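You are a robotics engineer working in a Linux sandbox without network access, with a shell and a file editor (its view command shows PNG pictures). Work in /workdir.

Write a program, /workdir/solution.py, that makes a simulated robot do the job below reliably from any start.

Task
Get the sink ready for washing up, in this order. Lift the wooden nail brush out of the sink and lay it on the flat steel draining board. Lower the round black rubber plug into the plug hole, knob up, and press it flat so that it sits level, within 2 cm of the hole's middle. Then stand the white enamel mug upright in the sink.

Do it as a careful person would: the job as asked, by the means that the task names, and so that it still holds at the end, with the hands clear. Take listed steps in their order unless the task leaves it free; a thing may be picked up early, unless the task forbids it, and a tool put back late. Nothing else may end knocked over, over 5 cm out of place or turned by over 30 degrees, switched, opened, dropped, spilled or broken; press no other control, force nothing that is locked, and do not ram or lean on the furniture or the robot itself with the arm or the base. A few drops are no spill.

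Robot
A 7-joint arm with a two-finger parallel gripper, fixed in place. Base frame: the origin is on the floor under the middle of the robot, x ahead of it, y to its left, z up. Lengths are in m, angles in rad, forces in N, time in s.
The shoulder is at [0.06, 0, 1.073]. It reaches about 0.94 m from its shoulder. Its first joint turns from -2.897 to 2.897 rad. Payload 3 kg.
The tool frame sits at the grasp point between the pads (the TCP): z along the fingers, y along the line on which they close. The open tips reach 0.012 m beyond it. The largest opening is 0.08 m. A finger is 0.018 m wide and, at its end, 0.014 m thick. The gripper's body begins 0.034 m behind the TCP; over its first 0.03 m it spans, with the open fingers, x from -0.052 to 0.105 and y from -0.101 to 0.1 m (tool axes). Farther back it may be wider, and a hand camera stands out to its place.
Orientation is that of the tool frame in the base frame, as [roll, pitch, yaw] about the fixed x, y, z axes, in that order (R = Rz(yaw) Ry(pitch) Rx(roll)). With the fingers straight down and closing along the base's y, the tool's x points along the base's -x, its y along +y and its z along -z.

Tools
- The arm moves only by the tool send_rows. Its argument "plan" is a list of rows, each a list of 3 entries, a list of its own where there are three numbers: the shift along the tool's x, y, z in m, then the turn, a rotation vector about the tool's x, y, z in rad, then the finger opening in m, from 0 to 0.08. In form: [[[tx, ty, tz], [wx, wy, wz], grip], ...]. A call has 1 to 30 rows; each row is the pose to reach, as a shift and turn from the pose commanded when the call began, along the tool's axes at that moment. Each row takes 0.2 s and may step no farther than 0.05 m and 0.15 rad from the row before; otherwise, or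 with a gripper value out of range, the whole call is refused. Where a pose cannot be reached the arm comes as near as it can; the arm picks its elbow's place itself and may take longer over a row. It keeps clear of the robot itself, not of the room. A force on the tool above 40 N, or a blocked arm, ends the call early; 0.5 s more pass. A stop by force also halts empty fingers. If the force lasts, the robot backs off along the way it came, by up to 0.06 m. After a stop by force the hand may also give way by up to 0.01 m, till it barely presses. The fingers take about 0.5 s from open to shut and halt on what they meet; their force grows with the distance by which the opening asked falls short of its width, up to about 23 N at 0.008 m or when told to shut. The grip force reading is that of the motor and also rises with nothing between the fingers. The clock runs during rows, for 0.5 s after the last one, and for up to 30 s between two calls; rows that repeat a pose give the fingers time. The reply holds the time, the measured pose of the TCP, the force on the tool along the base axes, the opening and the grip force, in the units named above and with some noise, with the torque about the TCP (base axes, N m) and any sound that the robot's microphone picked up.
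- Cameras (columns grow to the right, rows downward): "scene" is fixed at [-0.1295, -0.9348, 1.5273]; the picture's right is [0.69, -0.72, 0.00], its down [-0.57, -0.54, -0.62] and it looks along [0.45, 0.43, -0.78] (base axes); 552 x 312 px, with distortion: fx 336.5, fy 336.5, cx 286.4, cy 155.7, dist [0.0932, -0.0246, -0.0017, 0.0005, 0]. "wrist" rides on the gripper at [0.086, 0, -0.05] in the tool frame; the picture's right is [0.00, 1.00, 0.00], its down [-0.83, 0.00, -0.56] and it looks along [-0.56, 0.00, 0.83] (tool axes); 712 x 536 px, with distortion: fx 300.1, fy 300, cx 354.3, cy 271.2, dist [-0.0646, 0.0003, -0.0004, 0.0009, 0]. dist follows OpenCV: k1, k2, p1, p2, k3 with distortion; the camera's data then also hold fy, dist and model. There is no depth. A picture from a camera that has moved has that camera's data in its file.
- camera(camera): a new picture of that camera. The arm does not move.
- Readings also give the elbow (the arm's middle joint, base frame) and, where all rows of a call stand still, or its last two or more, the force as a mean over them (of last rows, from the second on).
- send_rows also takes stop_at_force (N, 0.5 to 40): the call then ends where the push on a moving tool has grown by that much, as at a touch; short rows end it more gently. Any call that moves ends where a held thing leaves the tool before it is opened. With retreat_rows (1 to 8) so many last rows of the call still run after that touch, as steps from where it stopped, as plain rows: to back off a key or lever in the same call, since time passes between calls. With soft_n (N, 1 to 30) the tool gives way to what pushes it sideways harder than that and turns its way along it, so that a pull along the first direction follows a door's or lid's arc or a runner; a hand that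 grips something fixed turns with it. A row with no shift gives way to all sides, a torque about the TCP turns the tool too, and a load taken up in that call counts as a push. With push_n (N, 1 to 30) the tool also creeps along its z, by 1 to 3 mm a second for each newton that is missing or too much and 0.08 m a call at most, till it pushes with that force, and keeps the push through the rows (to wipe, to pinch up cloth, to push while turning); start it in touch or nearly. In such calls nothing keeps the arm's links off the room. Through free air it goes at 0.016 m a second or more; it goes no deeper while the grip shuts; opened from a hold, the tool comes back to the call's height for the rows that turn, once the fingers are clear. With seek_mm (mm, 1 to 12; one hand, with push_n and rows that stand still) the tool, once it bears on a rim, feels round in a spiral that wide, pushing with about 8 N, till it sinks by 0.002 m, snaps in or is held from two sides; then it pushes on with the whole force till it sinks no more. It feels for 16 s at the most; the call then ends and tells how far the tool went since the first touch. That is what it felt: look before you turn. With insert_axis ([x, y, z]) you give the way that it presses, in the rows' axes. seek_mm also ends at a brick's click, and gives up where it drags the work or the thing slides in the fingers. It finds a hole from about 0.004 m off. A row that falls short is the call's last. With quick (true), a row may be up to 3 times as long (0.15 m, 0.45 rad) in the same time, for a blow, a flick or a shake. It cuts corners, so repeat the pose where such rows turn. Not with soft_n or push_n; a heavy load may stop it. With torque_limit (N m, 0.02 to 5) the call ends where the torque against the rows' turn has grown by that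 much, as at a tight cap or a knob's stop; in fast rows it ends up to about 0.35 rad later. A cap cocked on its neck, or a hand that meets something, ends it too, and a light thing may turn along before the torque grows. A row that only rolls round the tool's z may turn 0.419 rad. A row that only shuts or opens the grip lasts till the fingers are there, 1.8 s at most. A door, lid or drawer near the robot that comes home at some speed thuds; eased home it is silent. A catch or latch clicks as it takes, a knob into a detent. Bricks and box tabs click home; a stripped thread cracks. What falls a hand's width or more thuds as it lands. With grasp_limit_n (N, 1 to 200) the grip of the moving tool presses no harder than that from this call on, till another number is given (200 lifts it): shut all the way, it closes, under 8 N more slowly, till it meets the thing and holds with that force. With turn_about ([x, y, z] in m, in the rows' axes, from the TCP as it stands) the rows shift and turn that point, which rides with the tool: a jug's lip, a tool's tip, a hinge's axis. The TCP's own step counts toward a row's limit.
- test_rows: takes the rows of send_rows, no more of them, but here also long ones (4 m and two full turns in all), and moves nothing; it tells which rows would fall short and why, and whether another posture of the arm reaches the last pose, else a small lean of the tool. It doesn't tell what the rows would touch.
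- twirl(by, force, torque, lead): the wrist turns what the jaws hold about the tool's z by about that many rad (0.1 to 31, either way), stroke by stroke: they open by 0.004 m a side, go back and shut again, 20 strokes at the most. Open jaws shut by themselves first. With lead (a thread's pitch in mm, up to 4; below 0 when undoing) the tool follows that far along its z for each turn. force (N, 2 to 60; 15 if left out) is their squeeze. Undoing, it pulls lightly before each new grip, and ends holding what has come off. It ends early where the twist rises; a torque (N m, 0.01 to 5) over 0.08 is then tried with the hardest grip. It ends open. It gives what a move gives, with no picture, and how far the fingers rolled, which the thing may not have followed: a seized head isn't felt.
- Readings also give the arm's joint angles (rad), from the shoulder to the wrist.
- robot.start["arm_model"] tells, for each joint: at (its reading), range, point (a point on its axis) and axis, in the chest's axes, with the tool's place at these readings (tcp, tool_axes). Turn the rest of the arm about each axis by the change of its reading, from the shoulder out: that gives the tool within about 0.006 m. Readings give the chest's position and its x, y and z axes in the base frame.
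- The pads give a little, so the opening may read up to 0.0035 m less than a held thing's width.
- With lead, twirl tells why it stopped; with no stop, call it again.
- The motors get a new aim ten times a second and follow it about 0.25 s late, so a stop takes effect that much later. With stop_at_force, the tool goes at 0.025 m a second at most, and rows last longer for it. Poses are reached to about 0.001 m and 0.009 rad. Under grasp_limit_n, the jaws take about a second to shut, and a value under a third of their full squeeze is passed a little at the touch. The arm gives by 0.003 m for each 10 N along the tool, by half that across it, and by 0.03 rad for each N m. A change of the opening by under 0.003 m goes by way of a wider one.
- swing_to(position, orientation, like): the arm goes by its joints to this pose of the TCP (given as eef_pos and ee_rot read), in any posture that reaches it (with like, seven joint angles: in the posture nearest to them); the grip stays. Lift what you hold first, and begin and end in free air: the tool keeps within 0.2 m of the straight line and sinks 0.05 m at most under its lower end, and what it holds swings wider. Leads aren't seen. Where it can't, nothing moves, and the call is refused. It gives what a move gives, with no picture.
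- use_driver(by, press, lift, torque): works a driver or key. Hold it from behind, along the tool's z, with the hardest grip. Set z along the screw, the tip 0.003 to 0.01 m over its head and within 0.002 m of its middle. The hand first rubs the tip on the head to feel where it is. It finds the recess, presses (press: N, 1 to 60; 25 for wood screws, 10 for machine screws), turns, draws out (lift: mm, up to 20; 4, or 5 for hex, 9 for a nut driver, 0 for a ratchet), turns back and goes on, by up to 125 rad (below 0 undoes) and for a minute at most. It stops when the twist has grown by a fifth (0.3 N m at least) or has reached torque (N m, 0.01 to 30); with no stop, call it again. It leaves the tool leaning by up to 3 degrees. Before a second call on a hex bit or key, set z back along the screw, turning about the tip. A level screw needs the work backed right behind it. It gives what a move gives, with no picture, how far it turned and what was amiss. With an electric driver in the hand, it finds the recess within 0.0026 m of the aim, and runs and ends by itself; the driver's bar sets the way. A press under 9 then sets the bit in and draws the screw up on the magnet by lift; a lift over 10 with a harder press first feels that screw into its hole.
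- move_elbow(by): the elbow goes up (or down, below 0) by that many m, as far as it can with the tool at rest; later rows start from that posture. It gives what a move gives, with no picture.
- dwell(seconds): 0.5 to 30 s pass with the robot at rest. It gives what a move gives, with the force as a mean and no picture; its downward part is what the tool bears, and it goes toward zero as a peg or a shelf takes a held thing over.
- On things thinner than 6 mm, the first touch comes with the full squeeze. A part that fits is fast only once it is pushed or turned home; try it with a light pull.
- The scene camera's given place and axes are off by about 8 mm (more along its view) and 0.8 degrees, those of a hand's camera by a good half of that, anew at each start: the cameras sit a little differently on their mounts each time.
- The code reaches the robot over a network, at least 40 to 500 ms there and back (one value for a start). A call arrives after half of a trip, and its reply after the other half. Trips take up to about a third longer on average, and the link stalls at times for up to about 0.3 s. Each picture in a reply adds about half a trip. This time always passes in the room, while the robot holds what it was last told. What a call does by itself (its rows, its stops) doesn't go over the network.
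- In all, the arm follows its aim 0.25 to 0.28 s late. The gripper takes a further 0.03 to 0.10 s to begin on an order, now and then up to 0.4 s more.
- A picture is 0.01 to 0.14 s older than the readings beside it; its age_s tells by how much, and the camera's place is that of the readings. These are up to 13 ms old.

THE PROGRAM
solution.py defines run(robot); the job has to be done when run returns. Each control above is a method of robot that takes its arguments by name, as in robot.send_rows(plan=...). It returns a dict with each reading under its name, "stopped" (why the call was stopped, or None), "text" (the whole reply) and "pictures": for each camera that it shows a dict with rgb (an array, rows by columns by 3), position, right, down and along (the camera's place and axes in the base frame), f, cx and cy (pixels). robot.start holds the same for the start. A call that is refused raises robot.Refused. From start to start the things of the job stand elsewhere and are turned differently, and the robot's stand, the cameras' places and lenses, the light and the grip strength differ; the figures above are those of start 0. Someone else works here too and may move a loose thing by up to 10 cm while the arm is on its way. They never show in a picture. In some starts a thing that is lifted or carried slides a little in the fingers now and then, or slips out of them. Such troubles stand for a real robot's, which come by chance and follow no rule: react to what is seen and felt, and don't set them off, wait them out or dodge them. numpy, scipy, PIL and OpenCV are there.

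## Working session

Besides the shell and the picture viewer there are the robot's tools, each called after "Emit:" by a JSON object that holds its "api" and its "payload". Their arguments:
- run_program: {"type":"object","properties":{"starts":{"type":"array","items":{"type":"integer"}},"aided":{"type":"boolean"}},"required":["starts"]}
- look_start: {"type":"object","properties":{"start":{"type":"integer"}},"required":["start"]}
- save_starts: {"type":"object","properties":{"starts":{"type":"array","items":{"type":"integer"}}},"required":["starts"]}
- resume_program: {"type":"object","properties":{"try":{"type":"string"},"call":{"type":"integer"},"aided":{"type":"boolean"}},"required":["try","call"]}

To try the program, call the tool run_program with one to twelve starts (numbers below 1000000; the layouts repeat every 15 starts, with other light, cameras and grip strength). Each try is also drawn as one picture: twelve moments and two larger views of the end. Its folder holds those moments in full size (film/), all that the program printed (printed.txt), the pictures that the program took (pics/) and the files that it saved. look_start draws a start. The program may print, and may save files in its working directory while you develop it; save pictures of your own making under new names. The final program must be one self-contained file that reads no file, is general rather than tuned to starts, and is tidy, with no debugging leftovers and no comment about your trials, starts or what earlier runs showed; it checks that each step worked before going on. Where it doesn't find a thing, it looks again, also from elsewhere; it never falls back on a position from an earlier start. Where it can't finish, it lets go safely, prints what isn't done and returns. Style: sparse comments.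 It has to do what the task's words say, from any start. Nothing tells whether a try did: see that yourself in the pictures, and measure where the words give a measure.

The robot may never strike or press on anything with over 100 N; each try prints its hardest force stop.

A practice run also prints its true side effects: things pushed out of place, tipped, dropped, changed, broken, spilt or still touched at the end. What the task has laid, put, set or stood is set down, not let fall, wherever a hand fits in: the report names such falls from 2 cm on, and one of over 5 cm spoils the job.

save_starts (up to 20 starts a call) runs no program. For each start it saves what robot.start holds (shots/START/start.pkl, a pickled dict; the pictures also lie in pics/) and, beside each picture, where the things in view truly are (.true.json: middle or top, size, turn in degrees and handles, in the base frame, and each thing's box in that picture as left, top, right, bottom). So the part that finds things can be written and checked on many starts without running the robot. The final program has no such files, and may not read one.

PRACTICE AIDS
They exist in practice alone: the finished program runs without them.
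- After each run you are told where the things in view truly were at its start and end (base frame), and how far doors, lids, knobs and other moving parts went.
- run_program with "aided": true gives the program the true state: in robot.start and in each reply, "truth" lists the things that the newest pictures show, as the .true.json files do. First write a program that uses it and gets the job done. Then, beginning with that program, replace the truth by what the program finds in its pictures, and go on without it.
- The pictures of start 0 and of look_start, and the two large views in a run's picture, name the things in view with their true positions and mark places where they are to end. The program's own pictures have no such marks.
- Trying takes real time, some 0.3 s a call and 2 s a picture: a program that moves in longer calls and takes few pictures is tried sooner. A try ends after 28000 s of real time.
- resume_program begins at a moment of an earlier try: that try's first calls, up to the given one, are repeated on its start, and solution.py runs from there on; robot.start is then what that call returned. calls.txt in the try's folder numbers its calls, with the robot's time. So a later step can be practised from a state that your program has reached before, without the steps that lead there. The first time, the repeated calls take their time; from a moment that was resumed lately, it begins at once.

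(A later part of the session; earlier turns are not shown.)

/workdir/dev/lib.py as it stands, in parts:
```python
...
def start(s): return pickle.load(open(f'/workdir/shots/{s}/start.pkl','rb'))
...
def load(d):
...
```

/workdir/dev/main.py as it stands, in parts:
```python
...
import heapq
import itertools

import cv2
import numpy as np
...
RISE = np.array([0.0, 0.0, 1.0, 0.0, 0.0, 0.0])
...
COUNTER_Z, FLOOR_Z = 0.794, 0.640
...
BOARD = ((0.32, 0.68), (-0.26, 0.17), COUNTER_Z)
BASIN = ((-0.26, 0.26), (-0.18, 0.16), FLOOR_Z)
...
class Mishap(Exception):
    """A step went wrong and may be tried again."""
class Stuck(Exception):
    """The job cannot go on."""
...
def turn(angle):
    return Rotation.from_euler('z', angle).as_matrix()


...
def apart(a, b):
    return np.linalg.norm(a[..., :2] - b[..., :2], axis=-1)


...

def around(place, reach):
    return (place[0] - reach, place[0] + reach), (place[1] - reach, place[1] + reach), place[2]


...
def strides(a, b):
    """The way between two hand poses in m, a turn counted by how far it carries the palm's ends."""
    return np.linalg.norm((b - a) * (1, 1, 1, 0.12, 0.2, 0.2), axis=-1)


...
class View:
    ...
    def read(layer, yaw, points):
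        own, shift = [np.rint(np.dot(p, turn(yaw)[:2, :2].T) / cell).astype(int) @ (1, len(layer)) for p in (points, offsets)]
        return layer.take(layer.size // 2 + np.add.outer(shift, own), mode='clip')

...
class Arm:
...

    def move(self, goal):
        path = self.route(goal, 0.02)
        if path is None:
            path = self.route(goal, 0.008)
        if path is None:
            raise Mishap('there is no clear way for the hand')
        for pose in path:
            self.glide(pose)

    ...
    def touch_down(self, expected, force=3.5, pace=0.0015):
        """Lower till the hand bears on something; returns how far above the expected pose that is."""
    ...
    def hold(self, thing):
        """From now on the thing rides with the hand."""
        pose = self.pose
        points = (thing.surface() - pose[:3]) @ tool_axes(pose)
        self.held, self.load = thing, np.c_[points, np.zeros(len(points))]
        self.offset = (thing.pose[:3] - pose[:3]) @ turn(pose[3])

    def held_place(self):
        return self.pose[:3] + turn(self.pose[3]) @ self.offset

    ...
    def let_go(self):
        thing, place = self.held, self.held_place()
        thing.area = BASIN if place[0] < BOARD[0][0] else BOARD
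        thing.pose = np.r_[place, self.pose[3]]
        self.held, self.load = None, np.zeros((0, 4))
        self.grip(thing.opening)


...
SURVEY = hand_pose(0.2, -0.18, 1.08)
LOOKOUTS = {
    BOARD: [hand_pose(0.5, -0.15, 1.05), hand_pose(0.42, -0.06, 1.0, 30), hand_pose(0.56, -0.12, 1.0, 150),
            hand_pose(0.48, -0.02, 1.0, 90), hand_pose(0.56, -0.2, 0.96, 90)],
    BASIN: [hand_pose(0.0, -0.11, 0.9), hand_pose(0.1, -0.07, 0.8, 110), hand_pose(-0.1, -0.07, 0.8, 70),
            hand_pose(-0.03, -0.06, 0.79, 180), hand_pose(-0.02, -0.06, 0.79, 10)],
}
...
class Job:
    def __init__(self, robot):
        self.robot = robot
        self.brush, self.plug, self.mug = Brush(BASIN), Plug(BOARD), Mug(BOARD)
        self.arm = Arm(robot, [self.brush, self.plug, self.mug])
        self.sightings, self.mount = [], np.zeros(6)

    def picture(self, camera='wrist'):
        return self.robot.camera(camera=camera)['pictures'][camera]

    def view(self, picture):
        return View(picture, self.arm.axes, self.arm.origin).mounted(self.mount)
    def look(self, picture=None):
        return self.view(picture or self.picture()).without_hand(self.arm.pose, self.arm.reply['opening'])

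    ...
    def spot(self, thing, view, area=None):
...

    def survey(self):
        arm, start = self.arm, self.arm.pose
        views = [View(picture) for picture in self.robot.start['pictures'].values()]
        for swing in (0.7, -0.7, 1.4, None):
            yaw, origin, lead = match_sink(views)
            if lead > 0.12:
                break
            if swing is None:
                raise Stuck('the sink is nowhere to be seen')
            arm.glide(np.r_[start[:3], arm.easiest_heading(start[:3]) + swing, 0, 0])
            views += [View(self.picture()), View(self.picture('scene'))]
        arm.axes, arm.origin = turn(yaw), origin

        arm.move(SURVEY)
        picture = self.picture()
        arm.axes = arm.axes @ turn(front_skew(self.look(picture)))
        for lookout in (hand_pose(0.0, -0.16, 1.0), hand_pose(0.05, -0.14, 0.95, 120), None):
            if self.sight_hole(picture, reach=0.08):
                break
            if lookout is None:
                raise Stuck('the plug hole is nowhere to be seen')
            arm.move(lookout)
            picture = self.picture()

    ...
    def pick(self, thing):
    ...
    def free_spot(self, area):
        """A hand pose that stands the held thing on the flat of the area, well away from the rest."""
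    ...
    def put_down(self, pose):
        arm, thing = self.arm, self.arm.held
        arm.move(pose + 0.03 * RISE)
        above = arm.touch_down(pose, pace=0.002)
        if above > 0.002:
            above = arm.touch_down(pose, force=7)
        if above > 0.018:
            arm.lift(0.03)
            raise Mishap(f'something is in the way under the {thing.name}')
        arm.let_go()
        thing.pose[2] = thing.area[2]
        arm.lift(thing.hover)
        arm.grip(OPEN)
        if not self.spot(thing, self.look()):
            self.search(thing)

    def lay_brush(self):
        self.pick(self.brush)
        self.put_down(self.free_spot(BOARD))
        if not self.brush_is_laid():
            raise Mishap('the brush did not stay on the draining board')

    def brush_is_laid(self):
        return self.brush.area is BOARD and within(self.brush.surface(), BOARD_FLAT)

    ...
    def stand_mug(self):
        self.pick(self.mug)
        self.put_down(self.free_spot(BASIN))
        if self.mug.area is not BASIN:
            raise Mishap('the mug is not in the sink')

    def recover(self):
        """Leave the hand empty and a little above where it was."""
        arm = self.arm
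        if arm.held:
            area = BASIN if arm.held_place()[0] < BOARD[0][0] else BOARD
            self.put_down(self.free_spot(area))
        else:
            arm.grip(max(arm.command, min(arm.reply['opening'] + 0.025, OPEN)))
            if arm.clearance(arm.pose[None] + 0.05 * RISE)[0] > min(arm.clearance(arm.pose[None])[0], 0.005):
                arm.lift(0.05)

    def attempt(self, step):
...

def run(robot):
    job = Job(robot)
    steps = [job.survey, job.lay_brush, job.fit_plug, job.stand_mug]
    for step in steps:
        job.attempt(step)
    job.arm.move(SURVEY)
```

```bash
cd /workdir; sed -n 336,612p dev/main.py
```

```text
class Thing:
    """A loose thing. score() rates poses by the contrast across its edges, looking width to each side."""
    cell, yaws, hover = 0.004, (0.0,), 0.045

    def __init__(self, area):
        self.pose, self.area = None, area

    def find(self, view, area):
        poses = combinations(np.arange(*area[0], self.cell), np.arange(*area[1], self.cell), area[2:], (0.0,))
        middles = poses[:, :3] + 0.02 * UP
        poses = poses[self.likely(view, middles) & (unit(view.eye - middles)[:, 2] > 0.5)]
        if not len(poses):
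            return None, 0.0
        poses = (poses[:, None] + np.outer(self.yaws, (0, 0, 0, 1))).reshape(-1, 4)
        values, found = self.score(view, poses, 0.75 * self.cell), []
        for _ in range(4):
            pose = poses[values.argmax()]
            values[apart(poses, pose) < 0.02] = -9
            width = np.clip(1.3 * np.linalg.norm(pose[:3] - view.eye) / view.focal[0], 0.0006, 0.0019)
            found.append(climb(lambda p: self.score(view, p, width), pose, (0.002, 0.002, 0, 0.1 * (len(self.yaws) > 1))))
        return max(found, key=lambda f: f[1])

    def likely(self, view, points):
        return np.isfinite(view.sample(view.grey, points))

    def seen(self, view, pose):
        self.pose = pose

    def handles(self):
        return []

    def solids(self):
        return [] if self.pose is None else self.body() + self.handles()

    def surface(self):
        """Points round its foot and its top."""
        ring = circle(12)
        return np.vstack([(ring if corner >= width else np.clip(2 * ring, -1, 1)) * (length, width, 0) @ turn(yaw).T + (u, v, z)
                          for u, v, yaw, length, width, corner, foot, top in self.solids() for z in (foot, top)])


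class Brush(Thing):
    name, sure, opening, widths = 'brush', 0.42, 0.068, (0.028, 0.041)
    cell, yaws = 0.008, np.arange(0, PI, PI / 10)

    def body(self):
        u, v, z, yaw = self.pose
        return [(u, v, yaw, 0.048, 0.018, 0.005, z, z + 0.034)]

    def grasps(self):
        """Hand poses across its width, and what each costs."""
        flip, skew, pitch, roll, shift, rise = combinations(
            (-PI, 0, PI, 2 * PI), both_ways(0.3, 0.6), both_ways(0.17, 0.33, 0.48), both_ways(0.17, 0.3),
            both_ways(0.015), (0, 0.006)).T
        places = self.pose[:3] + np.outer(shift, spokes(self.pose[3])) + np.outer(0.025 + rise, UP)
        costs = 2 * abs(skew) + 1.2 * abs(pitch) + 2.5 * abs(roll) + 20 * abs(shift) + 30 * rise
        return np.c_[places, self.pose[3] + flip + skew, pitch, roll], costs

    def likely(self, view, points):
        return view.sample(view.wood, points + 0.008 * UP) > 0.3

    def score(self, view, poses, width):
        outline = np.r_[combinations(np.linspace(-0.036, 0.036, 7), (-0.017, 0.017), (0,)),
                        combinations((-0.0465, 0.0465), np.linspace(-0.009, 0.009, 4), (0,))]
        normals = np.sign(outline) * (np.abs(outline) > (0.04, 0.01, 0))
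        axes = Rotation.from_rotvec(poses[:, 3:] * UP).as_matrix().swapaxes(1, 2)
        out, edge = normals @ axes, poses[:, None, :3] + outline @ axes
        edge = edge + UP * np.where(((view.eye - edge) * out).sum(-1, keepdims=True) > 0, 0.019, 0.031)
        back = poses[:, None, :3] + outline * (0.7, 0.3, 0) @ axes + 0.033 * UP
        steps = sum(np.nan_to_num(-view.step(view.wood, edge, w * out)) for w in (width, 0.006))
        return (0.35 * steps + 0.3 * np.nan_to_num(view.sample(view.wood, back))).mean(-1)


class Plug(Thing):
    name, sure, opening, widths = 'plug', 0.55, 0.032, (0.0155, 0.022)

    def body(self):
        u, v, z, _ = self.pose
        return [(u, v, 0, 0.031, 0.031, 0.031, z, z + 0.007), (u, v, 0, 0.01, 0.01, 0.01, z, z + 0.027)]

    def grasps(self):
        """Hand poses on its knob, and what each costs."""
        heading, pitch = combinations(np.radians(np.arange(-45, 270, 15)), both_ways(0.17, 0.33)).T
        places = np.tile(self.pose[:3] + TIPS_ON_DISC * UP, (len(heading), 1))
        return np.c_[places, heading, pitch, 0 * pitch], 4 * abs(pitch)

    def find(self, view, area):
        pose, score = super().find(view, area)
        if area is BASIN and pose is not None and apart(pose, HOLE) < 0.03:
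            return super().find(view, around(HOLE + 0.004 * UP, 0.035))
        return pose, score

    def score(self, view, poses, width):
        foot, out = poses[:, None, :3], circle(48 if width < 0.002 else 16)
        top, knob = foot + DISC_HEIGHT * UP + DISC_TOP * out, foot + KNOB_HEIGHT * UP
        facing, clear = (unit(view.eye - top) * out).sum(-1), view.passes(top, knob) > 0.013
        upper = soft(view.step(view.grey, top, width * out), 0.15)
        outline = np.where(facing > 0, soft(view.step(view.grey, foot + DISC_TOP * out, width * out), 0.15), upper)
        edges = average(np.maximum(outline, -0.5 * outline) - 0.6 * upper * (facing * DISC_HEIGHT > 1.5 * width), clear)

        rubber = top - 0.007 * out
        shade, bare = view.sample(view.grey, rubber), clear & (view.passes(rubber, knob) > 0.014)
        level = average(np.nan_to_num(shade, nan=5), bare)[:, None]
        blotchy = average(np.nan_to_num(np.abs(shade - level), nan=0.2), bare)

        crown = soft(-view.step(view.grey, knob + KNOB_RADIUS * out, width * out), 0.4).mean(-1)
        gleam = np.maximum(*[view.sample(view.grey, knob + r * out) for r in (0.005, 0.0082)])
        lone = soft(gleam - np.maximum(view.sample(view.grey, knob + (0.012 + width) * out), level), 0.4)
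        lone = np.sort(lone)[:, :len(out) * 3 // 4].mean(-1)
        return 0.7 * edges + 0.4 * crown + 0.6 * lone - 2 * np.minimum(blotchy, 0.4)

    def find_held(self, view, guess):
        """Fit a level disc to the arc that stands out before the fingers."""
        out = spokes(bearing(view.eye - guess) + np.linspace(-1.3, 1.3, 50))

        def score(feet, width):
            top = feet[:, None] + DISC_HEIGHT * UP + DISC_TOP * out
            side = np.clip((unit(view.eye - top) * out).sum(-1) * DISC_HEIGHT / width / 2 - 0.5, 0, 1)
            outline = soft(view.step(view.grey, feet[:, None] + DISC_FOOT * out, width * out), 0.5)
            return (outline - side * soft(view.step(view.grey, top, width * out), 0.5)).mean(-1)

        foot, _ = climb(lambda p: score(p, 0.0012), guess, (0.002, 0.002, 0), 2)
        return climb(lambda p: score(p, 0.0005), foot, (0.0005, 0.0005, 0), 4)


class Mug(Thing):
    name, sure, opening, widths = 'mug', 0.26, 0.034, (0.0012, 0.009)
    hover = 0.055

    def body(self):
        u, v, z, _ = self.pose
        return [(u, v, 0, 0.044, 0.044, 0.044, z, z + 0.08)]

    def grasps(self):
        """Hand poses that pinch the rim, cheapest where there is surely no handle."""
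        side, flip, pitch, rise = combinations(range(0, 72, 3), PI * np.arange(-2.5, 2), both_ways(0.17, 0.33), (0, 0.005)).T
        votes = np.max([np.roll(self.votes, k) for k in range(-5, 6)], 0)
        doubt = (votes - votes.min()) / (np.ptp(votes) + 1e-6)
        angle = side * 2 * PI / 72
        places = self.pose[:3] + 0.04 * spokes(angle) + np.outer(0.063 + rise, UP)
        return np.c_[places, angle + flip, pitch, 0 * pitch], doubt[side.astype(int)] + 2 * abs(pitch) + 40 * rise

    def handles(self):
        """A solid for each place where the handle may be."""
        u, v, z, _ = self.pose
        maybe = (self.votes > self.votes.max() - 0.25).reshape(-1, 4).any(1)
        return [(u + du, v + dv, 0, 0.018, 0.018, 0.018, z + 0.02, z + 0.072)
                for du, dv, _ in 0.058 * circle(72).reshape(-1, 4, 3).mean(1)[maybe]]

    def likely(self, view, points):
        return np.isfinite(view.sample(view.grey, points[:, None] + 0.06 * UP + RIM_RADIUS * circle(8))).sum(-1) > 3

    def score(self, view, poses, width):
        out = circle(40 if width < 0.002 else 20)
        rim = poses[:, None, :3] + RIM_HEIGHT * UP + RIM_RADIUS * out
        band = np.mean([view.sample(view.blue, rim + k * width * out) for k in (-0.7, 0, 0.7)], 0)
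        inner, outer = rim - (0.004 + width) * out, rim + (0.004 + width) * out
        bluer = band - np.maximum(view.sample(view.blue, inner), view.sample(view.blue, outer))
        darker = view.sample(view.grey, inner) - view.sample(view.grey, rim)
        return (soft(bluer, 0.15) + 0.5 * soft(darker, 0.4)).mean(-1)

    def seen(self, view, pose):
        """Directions in which a bow as white as the wall shows gain votes for the handle; bare ones lose."""
        if self.pose is None or apart(pose, self.pose) > 0.01:
            self.votes = 0
        out = circle(72)[:, None]
        bow = np.array([(0.052, 0.066), (0.058, 0.067), (0.064, 0.065), (0.069, 0.06), (0.071, 0.053), (0.07, 0.046)])
        points = pose[:3] + bow[:, :1] * out + bow[:, 1:] * UP
        white = np.nanpercentile(view.sample(view.grey, pose[:3] + 0.07 * UP + 0.036 * circle(24)), 70)
        votes = soft(view.sample(view.grey, points) - white + 0.45, 0.2)
        axis = pose[:3] + np.linspace(0.01, RIM_HEIGHT, 8)[:, None] * UP
        level = view.eye + (points - view.eye)[..., None, :] * ((axis[:, 2] - view.eye[2]) / (points[..., 2:] - view.eye[2]))[..., None]
        self.votes = self.votes + (votes * (apart(level, axis).min(-1) > 0.046)).mean(-1)
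        self.pose = pose


# ---------------------------------------------------------------- moving

class Arm:
    """Moves the hand clear of the sink, its fittings and the loose things."""

    def __init__(self, robot, things):
        self.robot, self.things, self.reply = robot, things, robot.start
        self.axes, self.origin = np.eye(3), np.zeros(3)
        self.command = OPEN
        self.held, self.offset, self.load = None, None, np.zeros((0, 4))

    @property
    def shoulder(self):
        start = self.robot.start
        return self.axes.T @ (np.add(start['chest position'], start['arm_model']['point'][1]) - self.origin)

    @property
    def pose(self):
        place = self.axes.T @ (np.array(self.reply['eef_pos']) - self.origin)
        axes = self.axes.T @ Rotation.from_euler('xyz', self.reply['ee_rot']).as_matrix()
        heading, pitch, roll = Rotation.from_matrix(axes @ TOOL_DOWN).as_euler('ZYX')
        easiest = self.easiest_heading(place)
        return np.r_[place, easiest + (heading - easiest + PI) % (2 * PI) - PI, pitch, roll]

    def easiest_heading(self, places):
        """The heading at which the last joint is in the middle of its range."""
        return bearing((places - self.shoulder).T) - np.mean(self.robot.start['arm_model']['range'][6])

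    def clearance(self, poses, opening=None, target=None):
        """The least gap at each pose, the reach that is left included. The fingers may touch the target's body."""
        balls = np.vstack([hand_balls(self.reply['opening'] if opening is None else opening), self.load])
        axes = tool_axes(poses)
        along = axes[:, :, 2]
        side = unit(np.cross(along, self.shoulder - poses[:, :3]))
        wrist = poses[:, :3] - 0.207 * along + 0.088 * np.cross(side, along)
        points = np.concatenate([poses[:, None, :3] + balls[:, :3] @ axes.swapaxes(1, 2),
                                 np.stack([wrist + k * side for k in (-0.07, 0, 0.07)], 1)], 1)
        gaps = sink_distance(points)
        low, high = points.min((0, 1)), points.max((0, 1))
        for solid in FITTINGS + [s for thing in self.things if thing is not self.held for s in thing.solids()]:
            if solid_distance((low + high) / 2, solid) < np.linalg.norm(high - low) / 2 + 0.08:
                first = 12 if target and solid in target.body() else 0
                gaps[:, first:] = np.minimum(gaps[:, first:], solid_distance(points[:, first:], solid))
        reach = 0.712 - np.linalg.norm(wrist - self.shoulder, axis=1)
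        return np.minimum((gaps - np.r_[balls[:, 3], [0.055] * 3]).min(1), reach)

    def choose(self, poses, costs, hover, opening=None, target=None):
        """The cheapest pose with room for the hand at it and above it, else the roomiest."""
        usable = np.abs(poses[:, 3] - self.easiest_heading(poses[:, :3])) < np.radians(140)
        costs = costs + 0.1 * np.abs(poses[:, 3] - PI / 2) + 0.05 * np.abs(poses[:, 3] - self.pose[3])
        poses = poses[usable][np.argsort(costs[usable])]
        best, best_gap = None, 0.002
        for batch in np.array_split(poses, len(poses) // 100 + 1) if len(poses) else []:
            gaps = np.min([self.clearance(batch + k * RISE, opening, target) for k in (0.004, hover / 2, hover)], 0)
            if gaps.max() > 0.0115:
                return batch[np.argmax(gaps > 0.0115)]
            if gaps.max() > best_gap + 0.001:
                best, best_gap = batch[gaps.argmax()], gaps.max()
        if best is None:
            raise Mishap('there is no room for the hand')
        return best

    def route(self, goal, margin):
        """A* over a few waypoints that the two ends suggest; None if there is no way."""
        ends = np.array([self.pose, goal])
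        end_gaps = self.clearance(ends)

        def roomy(poses):
            allowed = (end_gaps + 0.1 * strides(ends, poses[:, None])).min(1)
            return self.clearance(poses) > np.minimum(allowed, margin) - 0.002

        spots = [tuple(end[:2]) for end in ends] + [(end[0], v) for end in ends for v in (-0.06, -0.12)]
        if ends[:, 2].min() < COUNTER_Z:
            spots += [(-0.02, -0.06), (0.14, -0.07)]
        heights = [*ends[:, 2], 0.74, 0.86, 0.92, 0.98, 1.05]
        turns = [tuple(end[3:]) for end in ends] + [(PI / 2, 0, 0)]
        nodes = np.array([(*spot, z, *angles) for spot in spots for z in heights for angles in turns if z > ends[:, 2].min() - 0.01])
        nodes = nodes[np.unique(np.round(nodes / (0.02, 0.02, 0.02, 0.2, 0.1, 0.1)), axis=0, return_index=True)[1]]
        nodes = np.vstack([ends, nodes[roomy(nodes)]])
        left = strides(nodes, goal) + 0.06 * (np.arange(len(nodes)) != 1)
        queue, done = [(0.0, 0.0, [0])], set()
        while queue:
            _, cost, path = heapq.heappop(queue)
            if path[-1] in done:
                continue
            if len(path) > 1:
                a, b = nodes[path[-2:]]
                if not roomy(np.linspace(a, b, int(strides(a, b) / 0.015) + 2)).all():
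                    continue
            if path[-1] == 1:
                return nodes[path[1:]]
            done.add(path[-1])
            further = cost + strides(nodes, nodes[path[-1]]) + 0.06
            for k in set(range(len(nodes))) - done:
                heapq.heappush(queue, (further[k] + 1.3 * left[k], further[k], path + [k]))
        return None

    def send(self, rows, **options):
        """Returns whether a touch that was asked for ended the rows."""
        try:
```

View /workdir/runs/007_start0/film.png

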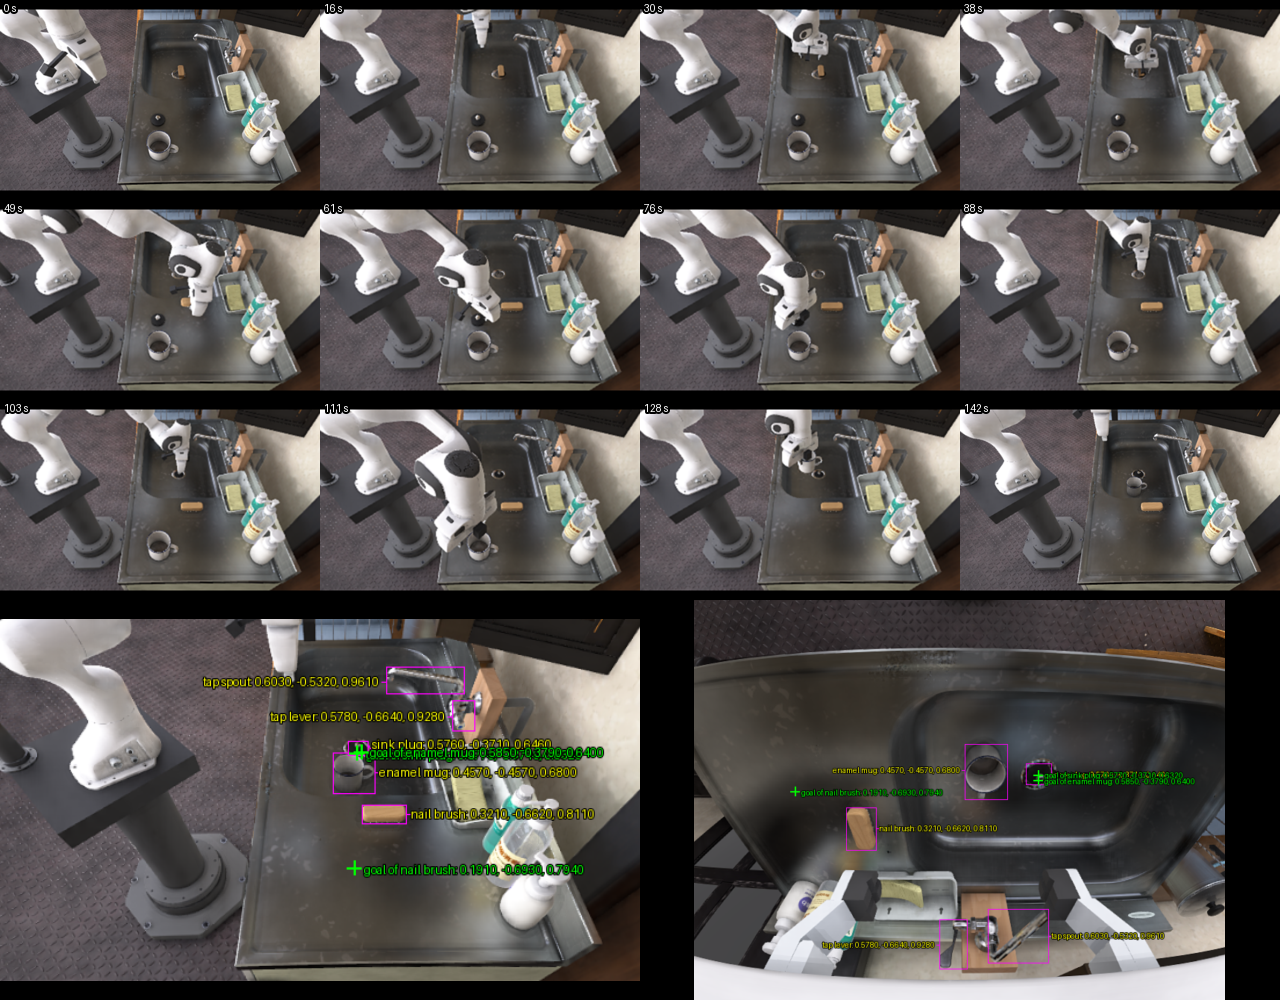

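```bash
cd /workdir; grep -v glide runs/007_start5/trace.txt; cat runs/007_start5/printed.txt; ls runs/007_start5; python3 - <<'E'
import pickle
s=pickle.load(open('/workdir/shots/0/start.pkl','rb'))
print(s.keys()); print(s['arm_model'])
E
cat shots/0/pics/*scene*.true.json 2>/dev/null | head -c 3000; ls shots/0 shots/0/pics
```

```text
   6.6 pic 1
   6.6 hole True 0.33 [0. 0. 0. 0. 0. 0.] terr [ 3.3 -5.3  0. ]
  12.5 pic 2
  12.5 find plug [0.4344, -0.1367, 0.794, 0.0] 1.14 terr [-3.3 -5. ] tilt 0 cpu 0.3
  12.5 find plug [0.4406, -0.1347, 0.794, 0.0] 0.89 terr [ 2.9 -3. ] tilt 0 cpu 0.5
  12.5 find mug [0.5228, -0.0269, 0.794, 0.0] 0.80 terr [-6. -8.] tilt 0 cpu 0.2
  12.5 find mug [0.5309, -0.0256, 0.794, 0.0] 0.70 terr [ 2.2 -6.8] tilt 0 cpu 0.3
  18.8 pic 3
  18.8 hole True 0.36 [-0.   0.8 -1.2 -0.4  2.2  0.2] terr [ 1.1 -4.3  0. ]
  18.8 find brush [0.0, 0.0013, 0.64, 0.7] 0.82 terr [ 1.1 -3.1] tilt 0 cpu 0.1
  23.2 pic 4
  23.2 hole True 0.38 [ 1.3  2.5 -0.3 -1.   2.4  0.1] terr [-0.3 -2.   0. ]
  23.2 find brush [0.0003, -0.0005, 0.64, 0.0] 0.85 terr [-0.1 -2.5] tilt 0 cpu 0.1
  31.9 pic 5
  31.9 hole True 0.38 [ 1.7  3.  -0.5 -0.7  0.9 -0.3] terr [-0.  -1.7  0. ]
  31.9 find brush [-0.0004, 0.0004, 0.64, 0.0] 0.83 terr [-0.4 -1.3] tilt 0 cpu 0.1
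  33.5 grip 0.08 0.0799 0.0
  33.5 choose [-0.0004, 0.0004, 0.665, 180.0, 9.7, 0.0] cpu 0.0
  35.3 pic 6
  35.3 find brush [0.0008, 0.049, 0.64, 8.6] 0.52 terr [ 0.7 -6.7] tilt 0 cpu 0.1
  35.3 choose [0.0008, 0.049, 0.665, 188.6, 9.7, 0.0] cpu 0.0
  37.0 pic 7
  37.0 find brush [-0.0001, 0.0554, 0.64, -0.7] 0.95 terr [-0.1 -0.3] tilt 0 cpu 0.1
  37.0 choose [-0.0001, 0.0554, 0.665, 179.3, 9.7, -9.7] cpu 0.0
  39.0 pic 8
  39.0 find brush [-0.0002, 0.0559, 0.64, -0.7] 0.94 terr [-0.3  0.2] tilt 0 cpu 0.1
  39.0 choose [-0.0002, 0.0559, 0.665, 179.3, 9.7, -9.7] cpu 0.0
  40.8 grip 0.068 0.068 0.1
  46.5 grip 0.0 0.0366 26.6
  48.0 choose [0.5864, -0.192, 0.8187, 180.0, 9.5, 0.0] cpu 0.0
  48.0 route 0.02 3 cpu 1.5
  64.5 touch_down above 2.0
  66.2 touch_down above 1.9
  67.5 grip 0.068 0.0684 0.1
  70.5 grip 0.08 0.0799 0.1
  70.5 pic 9
  70.5 find brush [0.586, -0.1939, 0.794, 0.7] 0.94 terr [-0.   0.5] tilt 0 cpu 0.1
  71.9 grip 0.08 0.0799 0.1
  71.9 choose [0.4406, -0.1347, 0.8145, 90.0, 0.0, 0.0] cpu 0.0
  76.7 pic 10
  76.7 find plug [0.4411, -0.1365, 0.794, 0.0] 0.97 terr [ 0.1 -1.2] tilt 0 cpu 0.2
  76.7 choose [0.4411, -0.1365, 0.8145, 90.0, 0.0, 0.0] cpu 0.0
  78.6 grip 0.032 0.0316 0.0
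  85.4 touch_down above 0.3
  91.1 grip 0.0 0.0188 26.4
  98.1 pic 11
  98.1 hole True 0.59 [ 2.5  2.6 -4.  -4.6 -1.7 -3.8] terr [ 0.  -0.7  0. ]
  98.1 held [-0.1  0.9  0. ] 1.01 terr [-0.1 -0.1 -0.5] tilt 0
 101.5 pic 12
 101.5 hole True 0.63 [ 2.4  2.5 -4.1 -4.9 -1.3 -3.9] terr [-0.  -0.7  0. ]
 110.8 touch_down above 0.3
 111.9 grip 0.032 0.0322 0.2
 114.5 touch_down above 0.1
 117.7 grip 0.08 0.08 0.0
 117.7 pic 13
 117.7 find plug [0.0004, -0.0111, 0.632, 0.0] 1.11 terr [0.3 0.2] tilt 0 cpu 0.1
 119.2 grip 0.08 0.08 0.0
 119.2 choose [0.5592, -0.0539, 0.857, 45.0, 0.0, 0.0] cpu 0.0
 127.5 pic 14
 127.5 find mug [0.5333, -0.0241, 0.794, 0.0] 0.60 terr [ 1.2 -0.7] tilt 0 cpu 0.2
 127.5 choose [0.5615, -0.0524, 0.857, 45.0, 0.0, 0.0] cpu 0.0
 129.3 grip 0.034 0.034 0.0
 135.4 grip 0.0 0.0047 26.6
 136.9 choose [0.1798, -0.07, 0.7038, 90.0, 0.0, 0.0] cpu 0.0
 147.7 touch_down above -0.1
 149.0 grip 0.034 0.0339 0.1
 152.2 grip 0.08 0.0798 0.2
 152.2 pic 15
 152.2 find mug [0.142, -0.0719, 0.64, 0.0] 0.61 terr [ 1.3 -1.3] tilt 0 cpu 0.1
calls.txt
film
film.png
log.pkl
pics
printed.txt
solution.py
trace.txt
dict_keys(['stopped', 'text', 'time_s', 'eef_pos', 'ee_rot', 'contact_force', 'moment', 'opening', 'grasp_force', 'joint angles', 'elbow', 'chest position', 'chest axes', 'pictures', 'arm_model'])
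{'at': [-1.61426, -0.34104, -0.02374, 2.41344, -0.00908, 1.06919, -1.63188], 'range': [[-2.86234, 2.86234], [-1.72788, 1.72788], [-2.86234, 2.86234], [0.10472, 3.03687], [-2.86234, 2.86234], [-0.57596, 3.12414], [-3.64774, 2.07694]], 'point': [[0.06, 0.0, 0.0], [0.06, 0.0, 0.0], [0.0646, 0.1056, 0.2978], [0.0593, 0.028, 0.3254], [0.0355, -0.3476, 0.213], [0.0355, -0.3476, 0.213], [0.0301, -0.4354, 0.106]], 'axis': [[0.0, 0.0, 1.0], [0.9991, -0.0434, 0.0], [0.0145, 0.3341, 0.9424], [0.9978, -0.0656, 0.0079], [-0.0537, -0.8751, -0.4809], [0.9981, -0.0613, 0.0], [0.0, 0.0001, -1.0]], 'slides': [False, False, False, False, False, False, False], 'tcp': [0.0301, -0.4354, 0.006], 'tool_axes': [[-1.0, 0.0002, 0.0], [0.0002, 1.0, 0.0001], [0.0, 0.0001, -1.0]]}
{"time_s": 0.0, "things": [{"name": "nail brush", "centre": [0.585, -0.379, 0.657], "size": [0.095, 0.036, 0.034], "yaw": -135.0, "tilt": 0, "foot_top_z": [0.64, 0.674], "box": [306, 96, 318, 118]}, {"name": "draining board", "top": [0.191, -0.693, 0.794], "size": [0.31, 0.35], "yaw": -135.0}, {"name": "sink plug", "centre": [0.177, -0.594, 0.808], "size": [0.061, 0.061, 0.027], "yaw": -135.0, "tilt": 0, "foot_top_z": [0.794, 0.821], "box": [260, 180, 285, 201]}, {"name": "plug hole", "top": [0.577, -0.371, 0.632], "size": [0.062, 0.062], "yaw": -135.0}, {"name": "enamel mug", "centre": [0.09, -0.709, 0.834], "size": [0.118, 0.086, 0.08], "yaw": -62.0, "tilt": 0, "foot_top_z": [0.794, 0.874], "handles": [[0.117, -0.759, 0.845]], "box": [252, 208, 308, 260]}, {"name": "sink", "top": [0.585, -0.379, 0.64], "size": [0.5, 0.32], "yaw": -135.0}]}shots/0:
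pics
start.pkl

shots/0/pics:
000_scene.json
000_scene.png
000_scene.true.json
000_wrist.json
000_wrist.png
000_wrist.true.json
```

```bash
cd /workdir; cp dev/main.py dev/main_v1.py; python3 - <<'E'
p='dev/main.py'
s=open(p).read()
s=s.replace("import itertools\n","import itertools\nfrom contextlib import suppress\n")
s=s.replace('''        self.sightings, self.mount = [], np.zeros(6)
''','''        self.sightings, self.mount = [], np.zeros(6)
        self.steps = {'the brush is not laid on the draining board': self.lay_brush,
                      'the plug is not pressed into the plug hole': self.fit_plug,
                      'the mug is not standing in the sink': self.stand_mug}
        self.undone = list(self.steps)
''')
s=s.replace('''    def survey(self):
        arm, start = self.arm, self.arm.pose''','''    def notice(self, view, area):
        """Bring the places of the things in the area up to date; returns whether any has moved."""
        moved = False
        for thing in self.arm.things:
            if thing is not self.arm.held and thing.area is area and thing.pose is not None:
                before = thing.pose
                moved |= self.spot(thing, view) and apart(before, thing.pose) > 0.012
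        return moved

    def find_sink(self):
        arm, start = self.arm, self.arm.pose''')
s=s.replace('''        arm.axes, arm.origin = turn(yaw), origin

        arm.move(SURVEY)''','''        arm.axes, arm.origin = turn(yaw), origin

    def survey(self):
        arm = self.arm
        arm.move(SURVEY)''')
s=s.replace('''    def lay_brush(self):
        self.pick(self.brush)
        self.put_down(self.free_spot(BOARD))''','''    def put_into(self, area):
        for _ in range(4):
            pose = self.free_spot(area)
            self.arm.move(pose + 0.04 * RISE)
            if area is BASIN or not self.notice(self.look(), area):
                return self.put_down(pose)
        raise Mishap('no spot stays free')

    def lay_brush(self):
        self.pick(self.brush)
        self.put_into(BOARD)''')
s=s.replace('''        self.put_down(self.free_spot(BASIN))
''','''        self.put_into(BASIN)
''')
s=s.replace('''            area = BASIN if arm.held_place()[0] < BOARD[0][0] else BOARD
            self.put_down(self.free_spot(area))
''','''            self.put_into(area_at(arm.held_place()))
''')
s=s.replace("thing.area = BASIN if place[0] < BOARD[0][0] else BOARD","thing.area = area_at(place)")
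s=s.replace('''def around(place, reach):''','''def area_at(place):
    return BASIN if place[0] < BOARD[0][0] else BOARD


def around(place, reach):''')
s=s.replace('''    def recover(self):''','''    def shows(self, area, test):
        """Whether the test holds from any of the area's lookouts."""
        for lookout in LOOKOUTS[area]:
            with suppress(Mishap):
                self.arm.move(lookout)
                if test(self.look()):
                    return True
        return False

    def inspect(self):
        """Look at all three again and note what does not hold."""
        mug = self.shows(BASIN, lambda view: self.spot(self.mug, view, BASIN))
        plug = self.shows(BASIN, self.plug_is_seated)
        brush = self.shows(BOARD, lambda view: self.spot(self.brush, view, BOARD)) and self.brush_is_laid()
        self.undone = [lack for lack, holds in zip(self.steps, (brush, plug, mug)) if not holds]

    def recover(self):''')
s=s[:s.index('\n\ndef run(robot):')]+'''
    def work(self):
        self.attempt(self.find_sink)
        self.attempt(self.survey)
        for _ in range(3):
            while self.undone:
                self.attempt(self.steps[self.undone[0]])
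                self.undone.pop(0)
            self.inspect()
            if not self.undone:
                return
        raise Stuck('things do not stay where they are put')

    def withdraw(self):
        """Set down what is still held, if need be straight below the hand, and move clear."""
        arm = self.arm
        if arm.held:
            with suppress(Mishap, Stuck):
                self.recover()
        if arm.held:
            with suppress(Mishap):
                arm.touch_down(arm.pose - (arm.held_place()[2] - FLOOR_Z) * RISE, pace=0.004)
        with suppress(Mishap):
            if arm.held:
                arm.let_go()
            if arm.origin.any():
                arm.move(LOOKOUTS[BOARD][0])


def run(robot):
    job = Job(robot)
    try:
        job.work()
    except (Stuck, Mishap, robot.Refused) as trouble:
        print(f'Giving up: {trouble}.')
    finally:
        job.withdraw()
        print(f'Not done: {"; ".join(job.undone)}.' if job.undone else 'The sink is ready.')
'''
s=s.replace("        arm.move(pose + 0.03 * RISE)\n        above = arm.touch_down(pose, pace=0.002)","        arm.move(pose + 0.04 * RISE)\n        above = arm.touch_down(pose, pace=0.002)")
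s=s.replace('''    def move(self, goal):
        path =''','''    def move(self, goal):
        if strides(self.pose, goal) < 0.003:
            return
        path =''')
open(p,'w').write(s)
E
cat dev/main.py dev/debug.py > solution.py; python3 -c "import ast;ast.parse(open('solution.py').read())"
```

```text
(no output)
```

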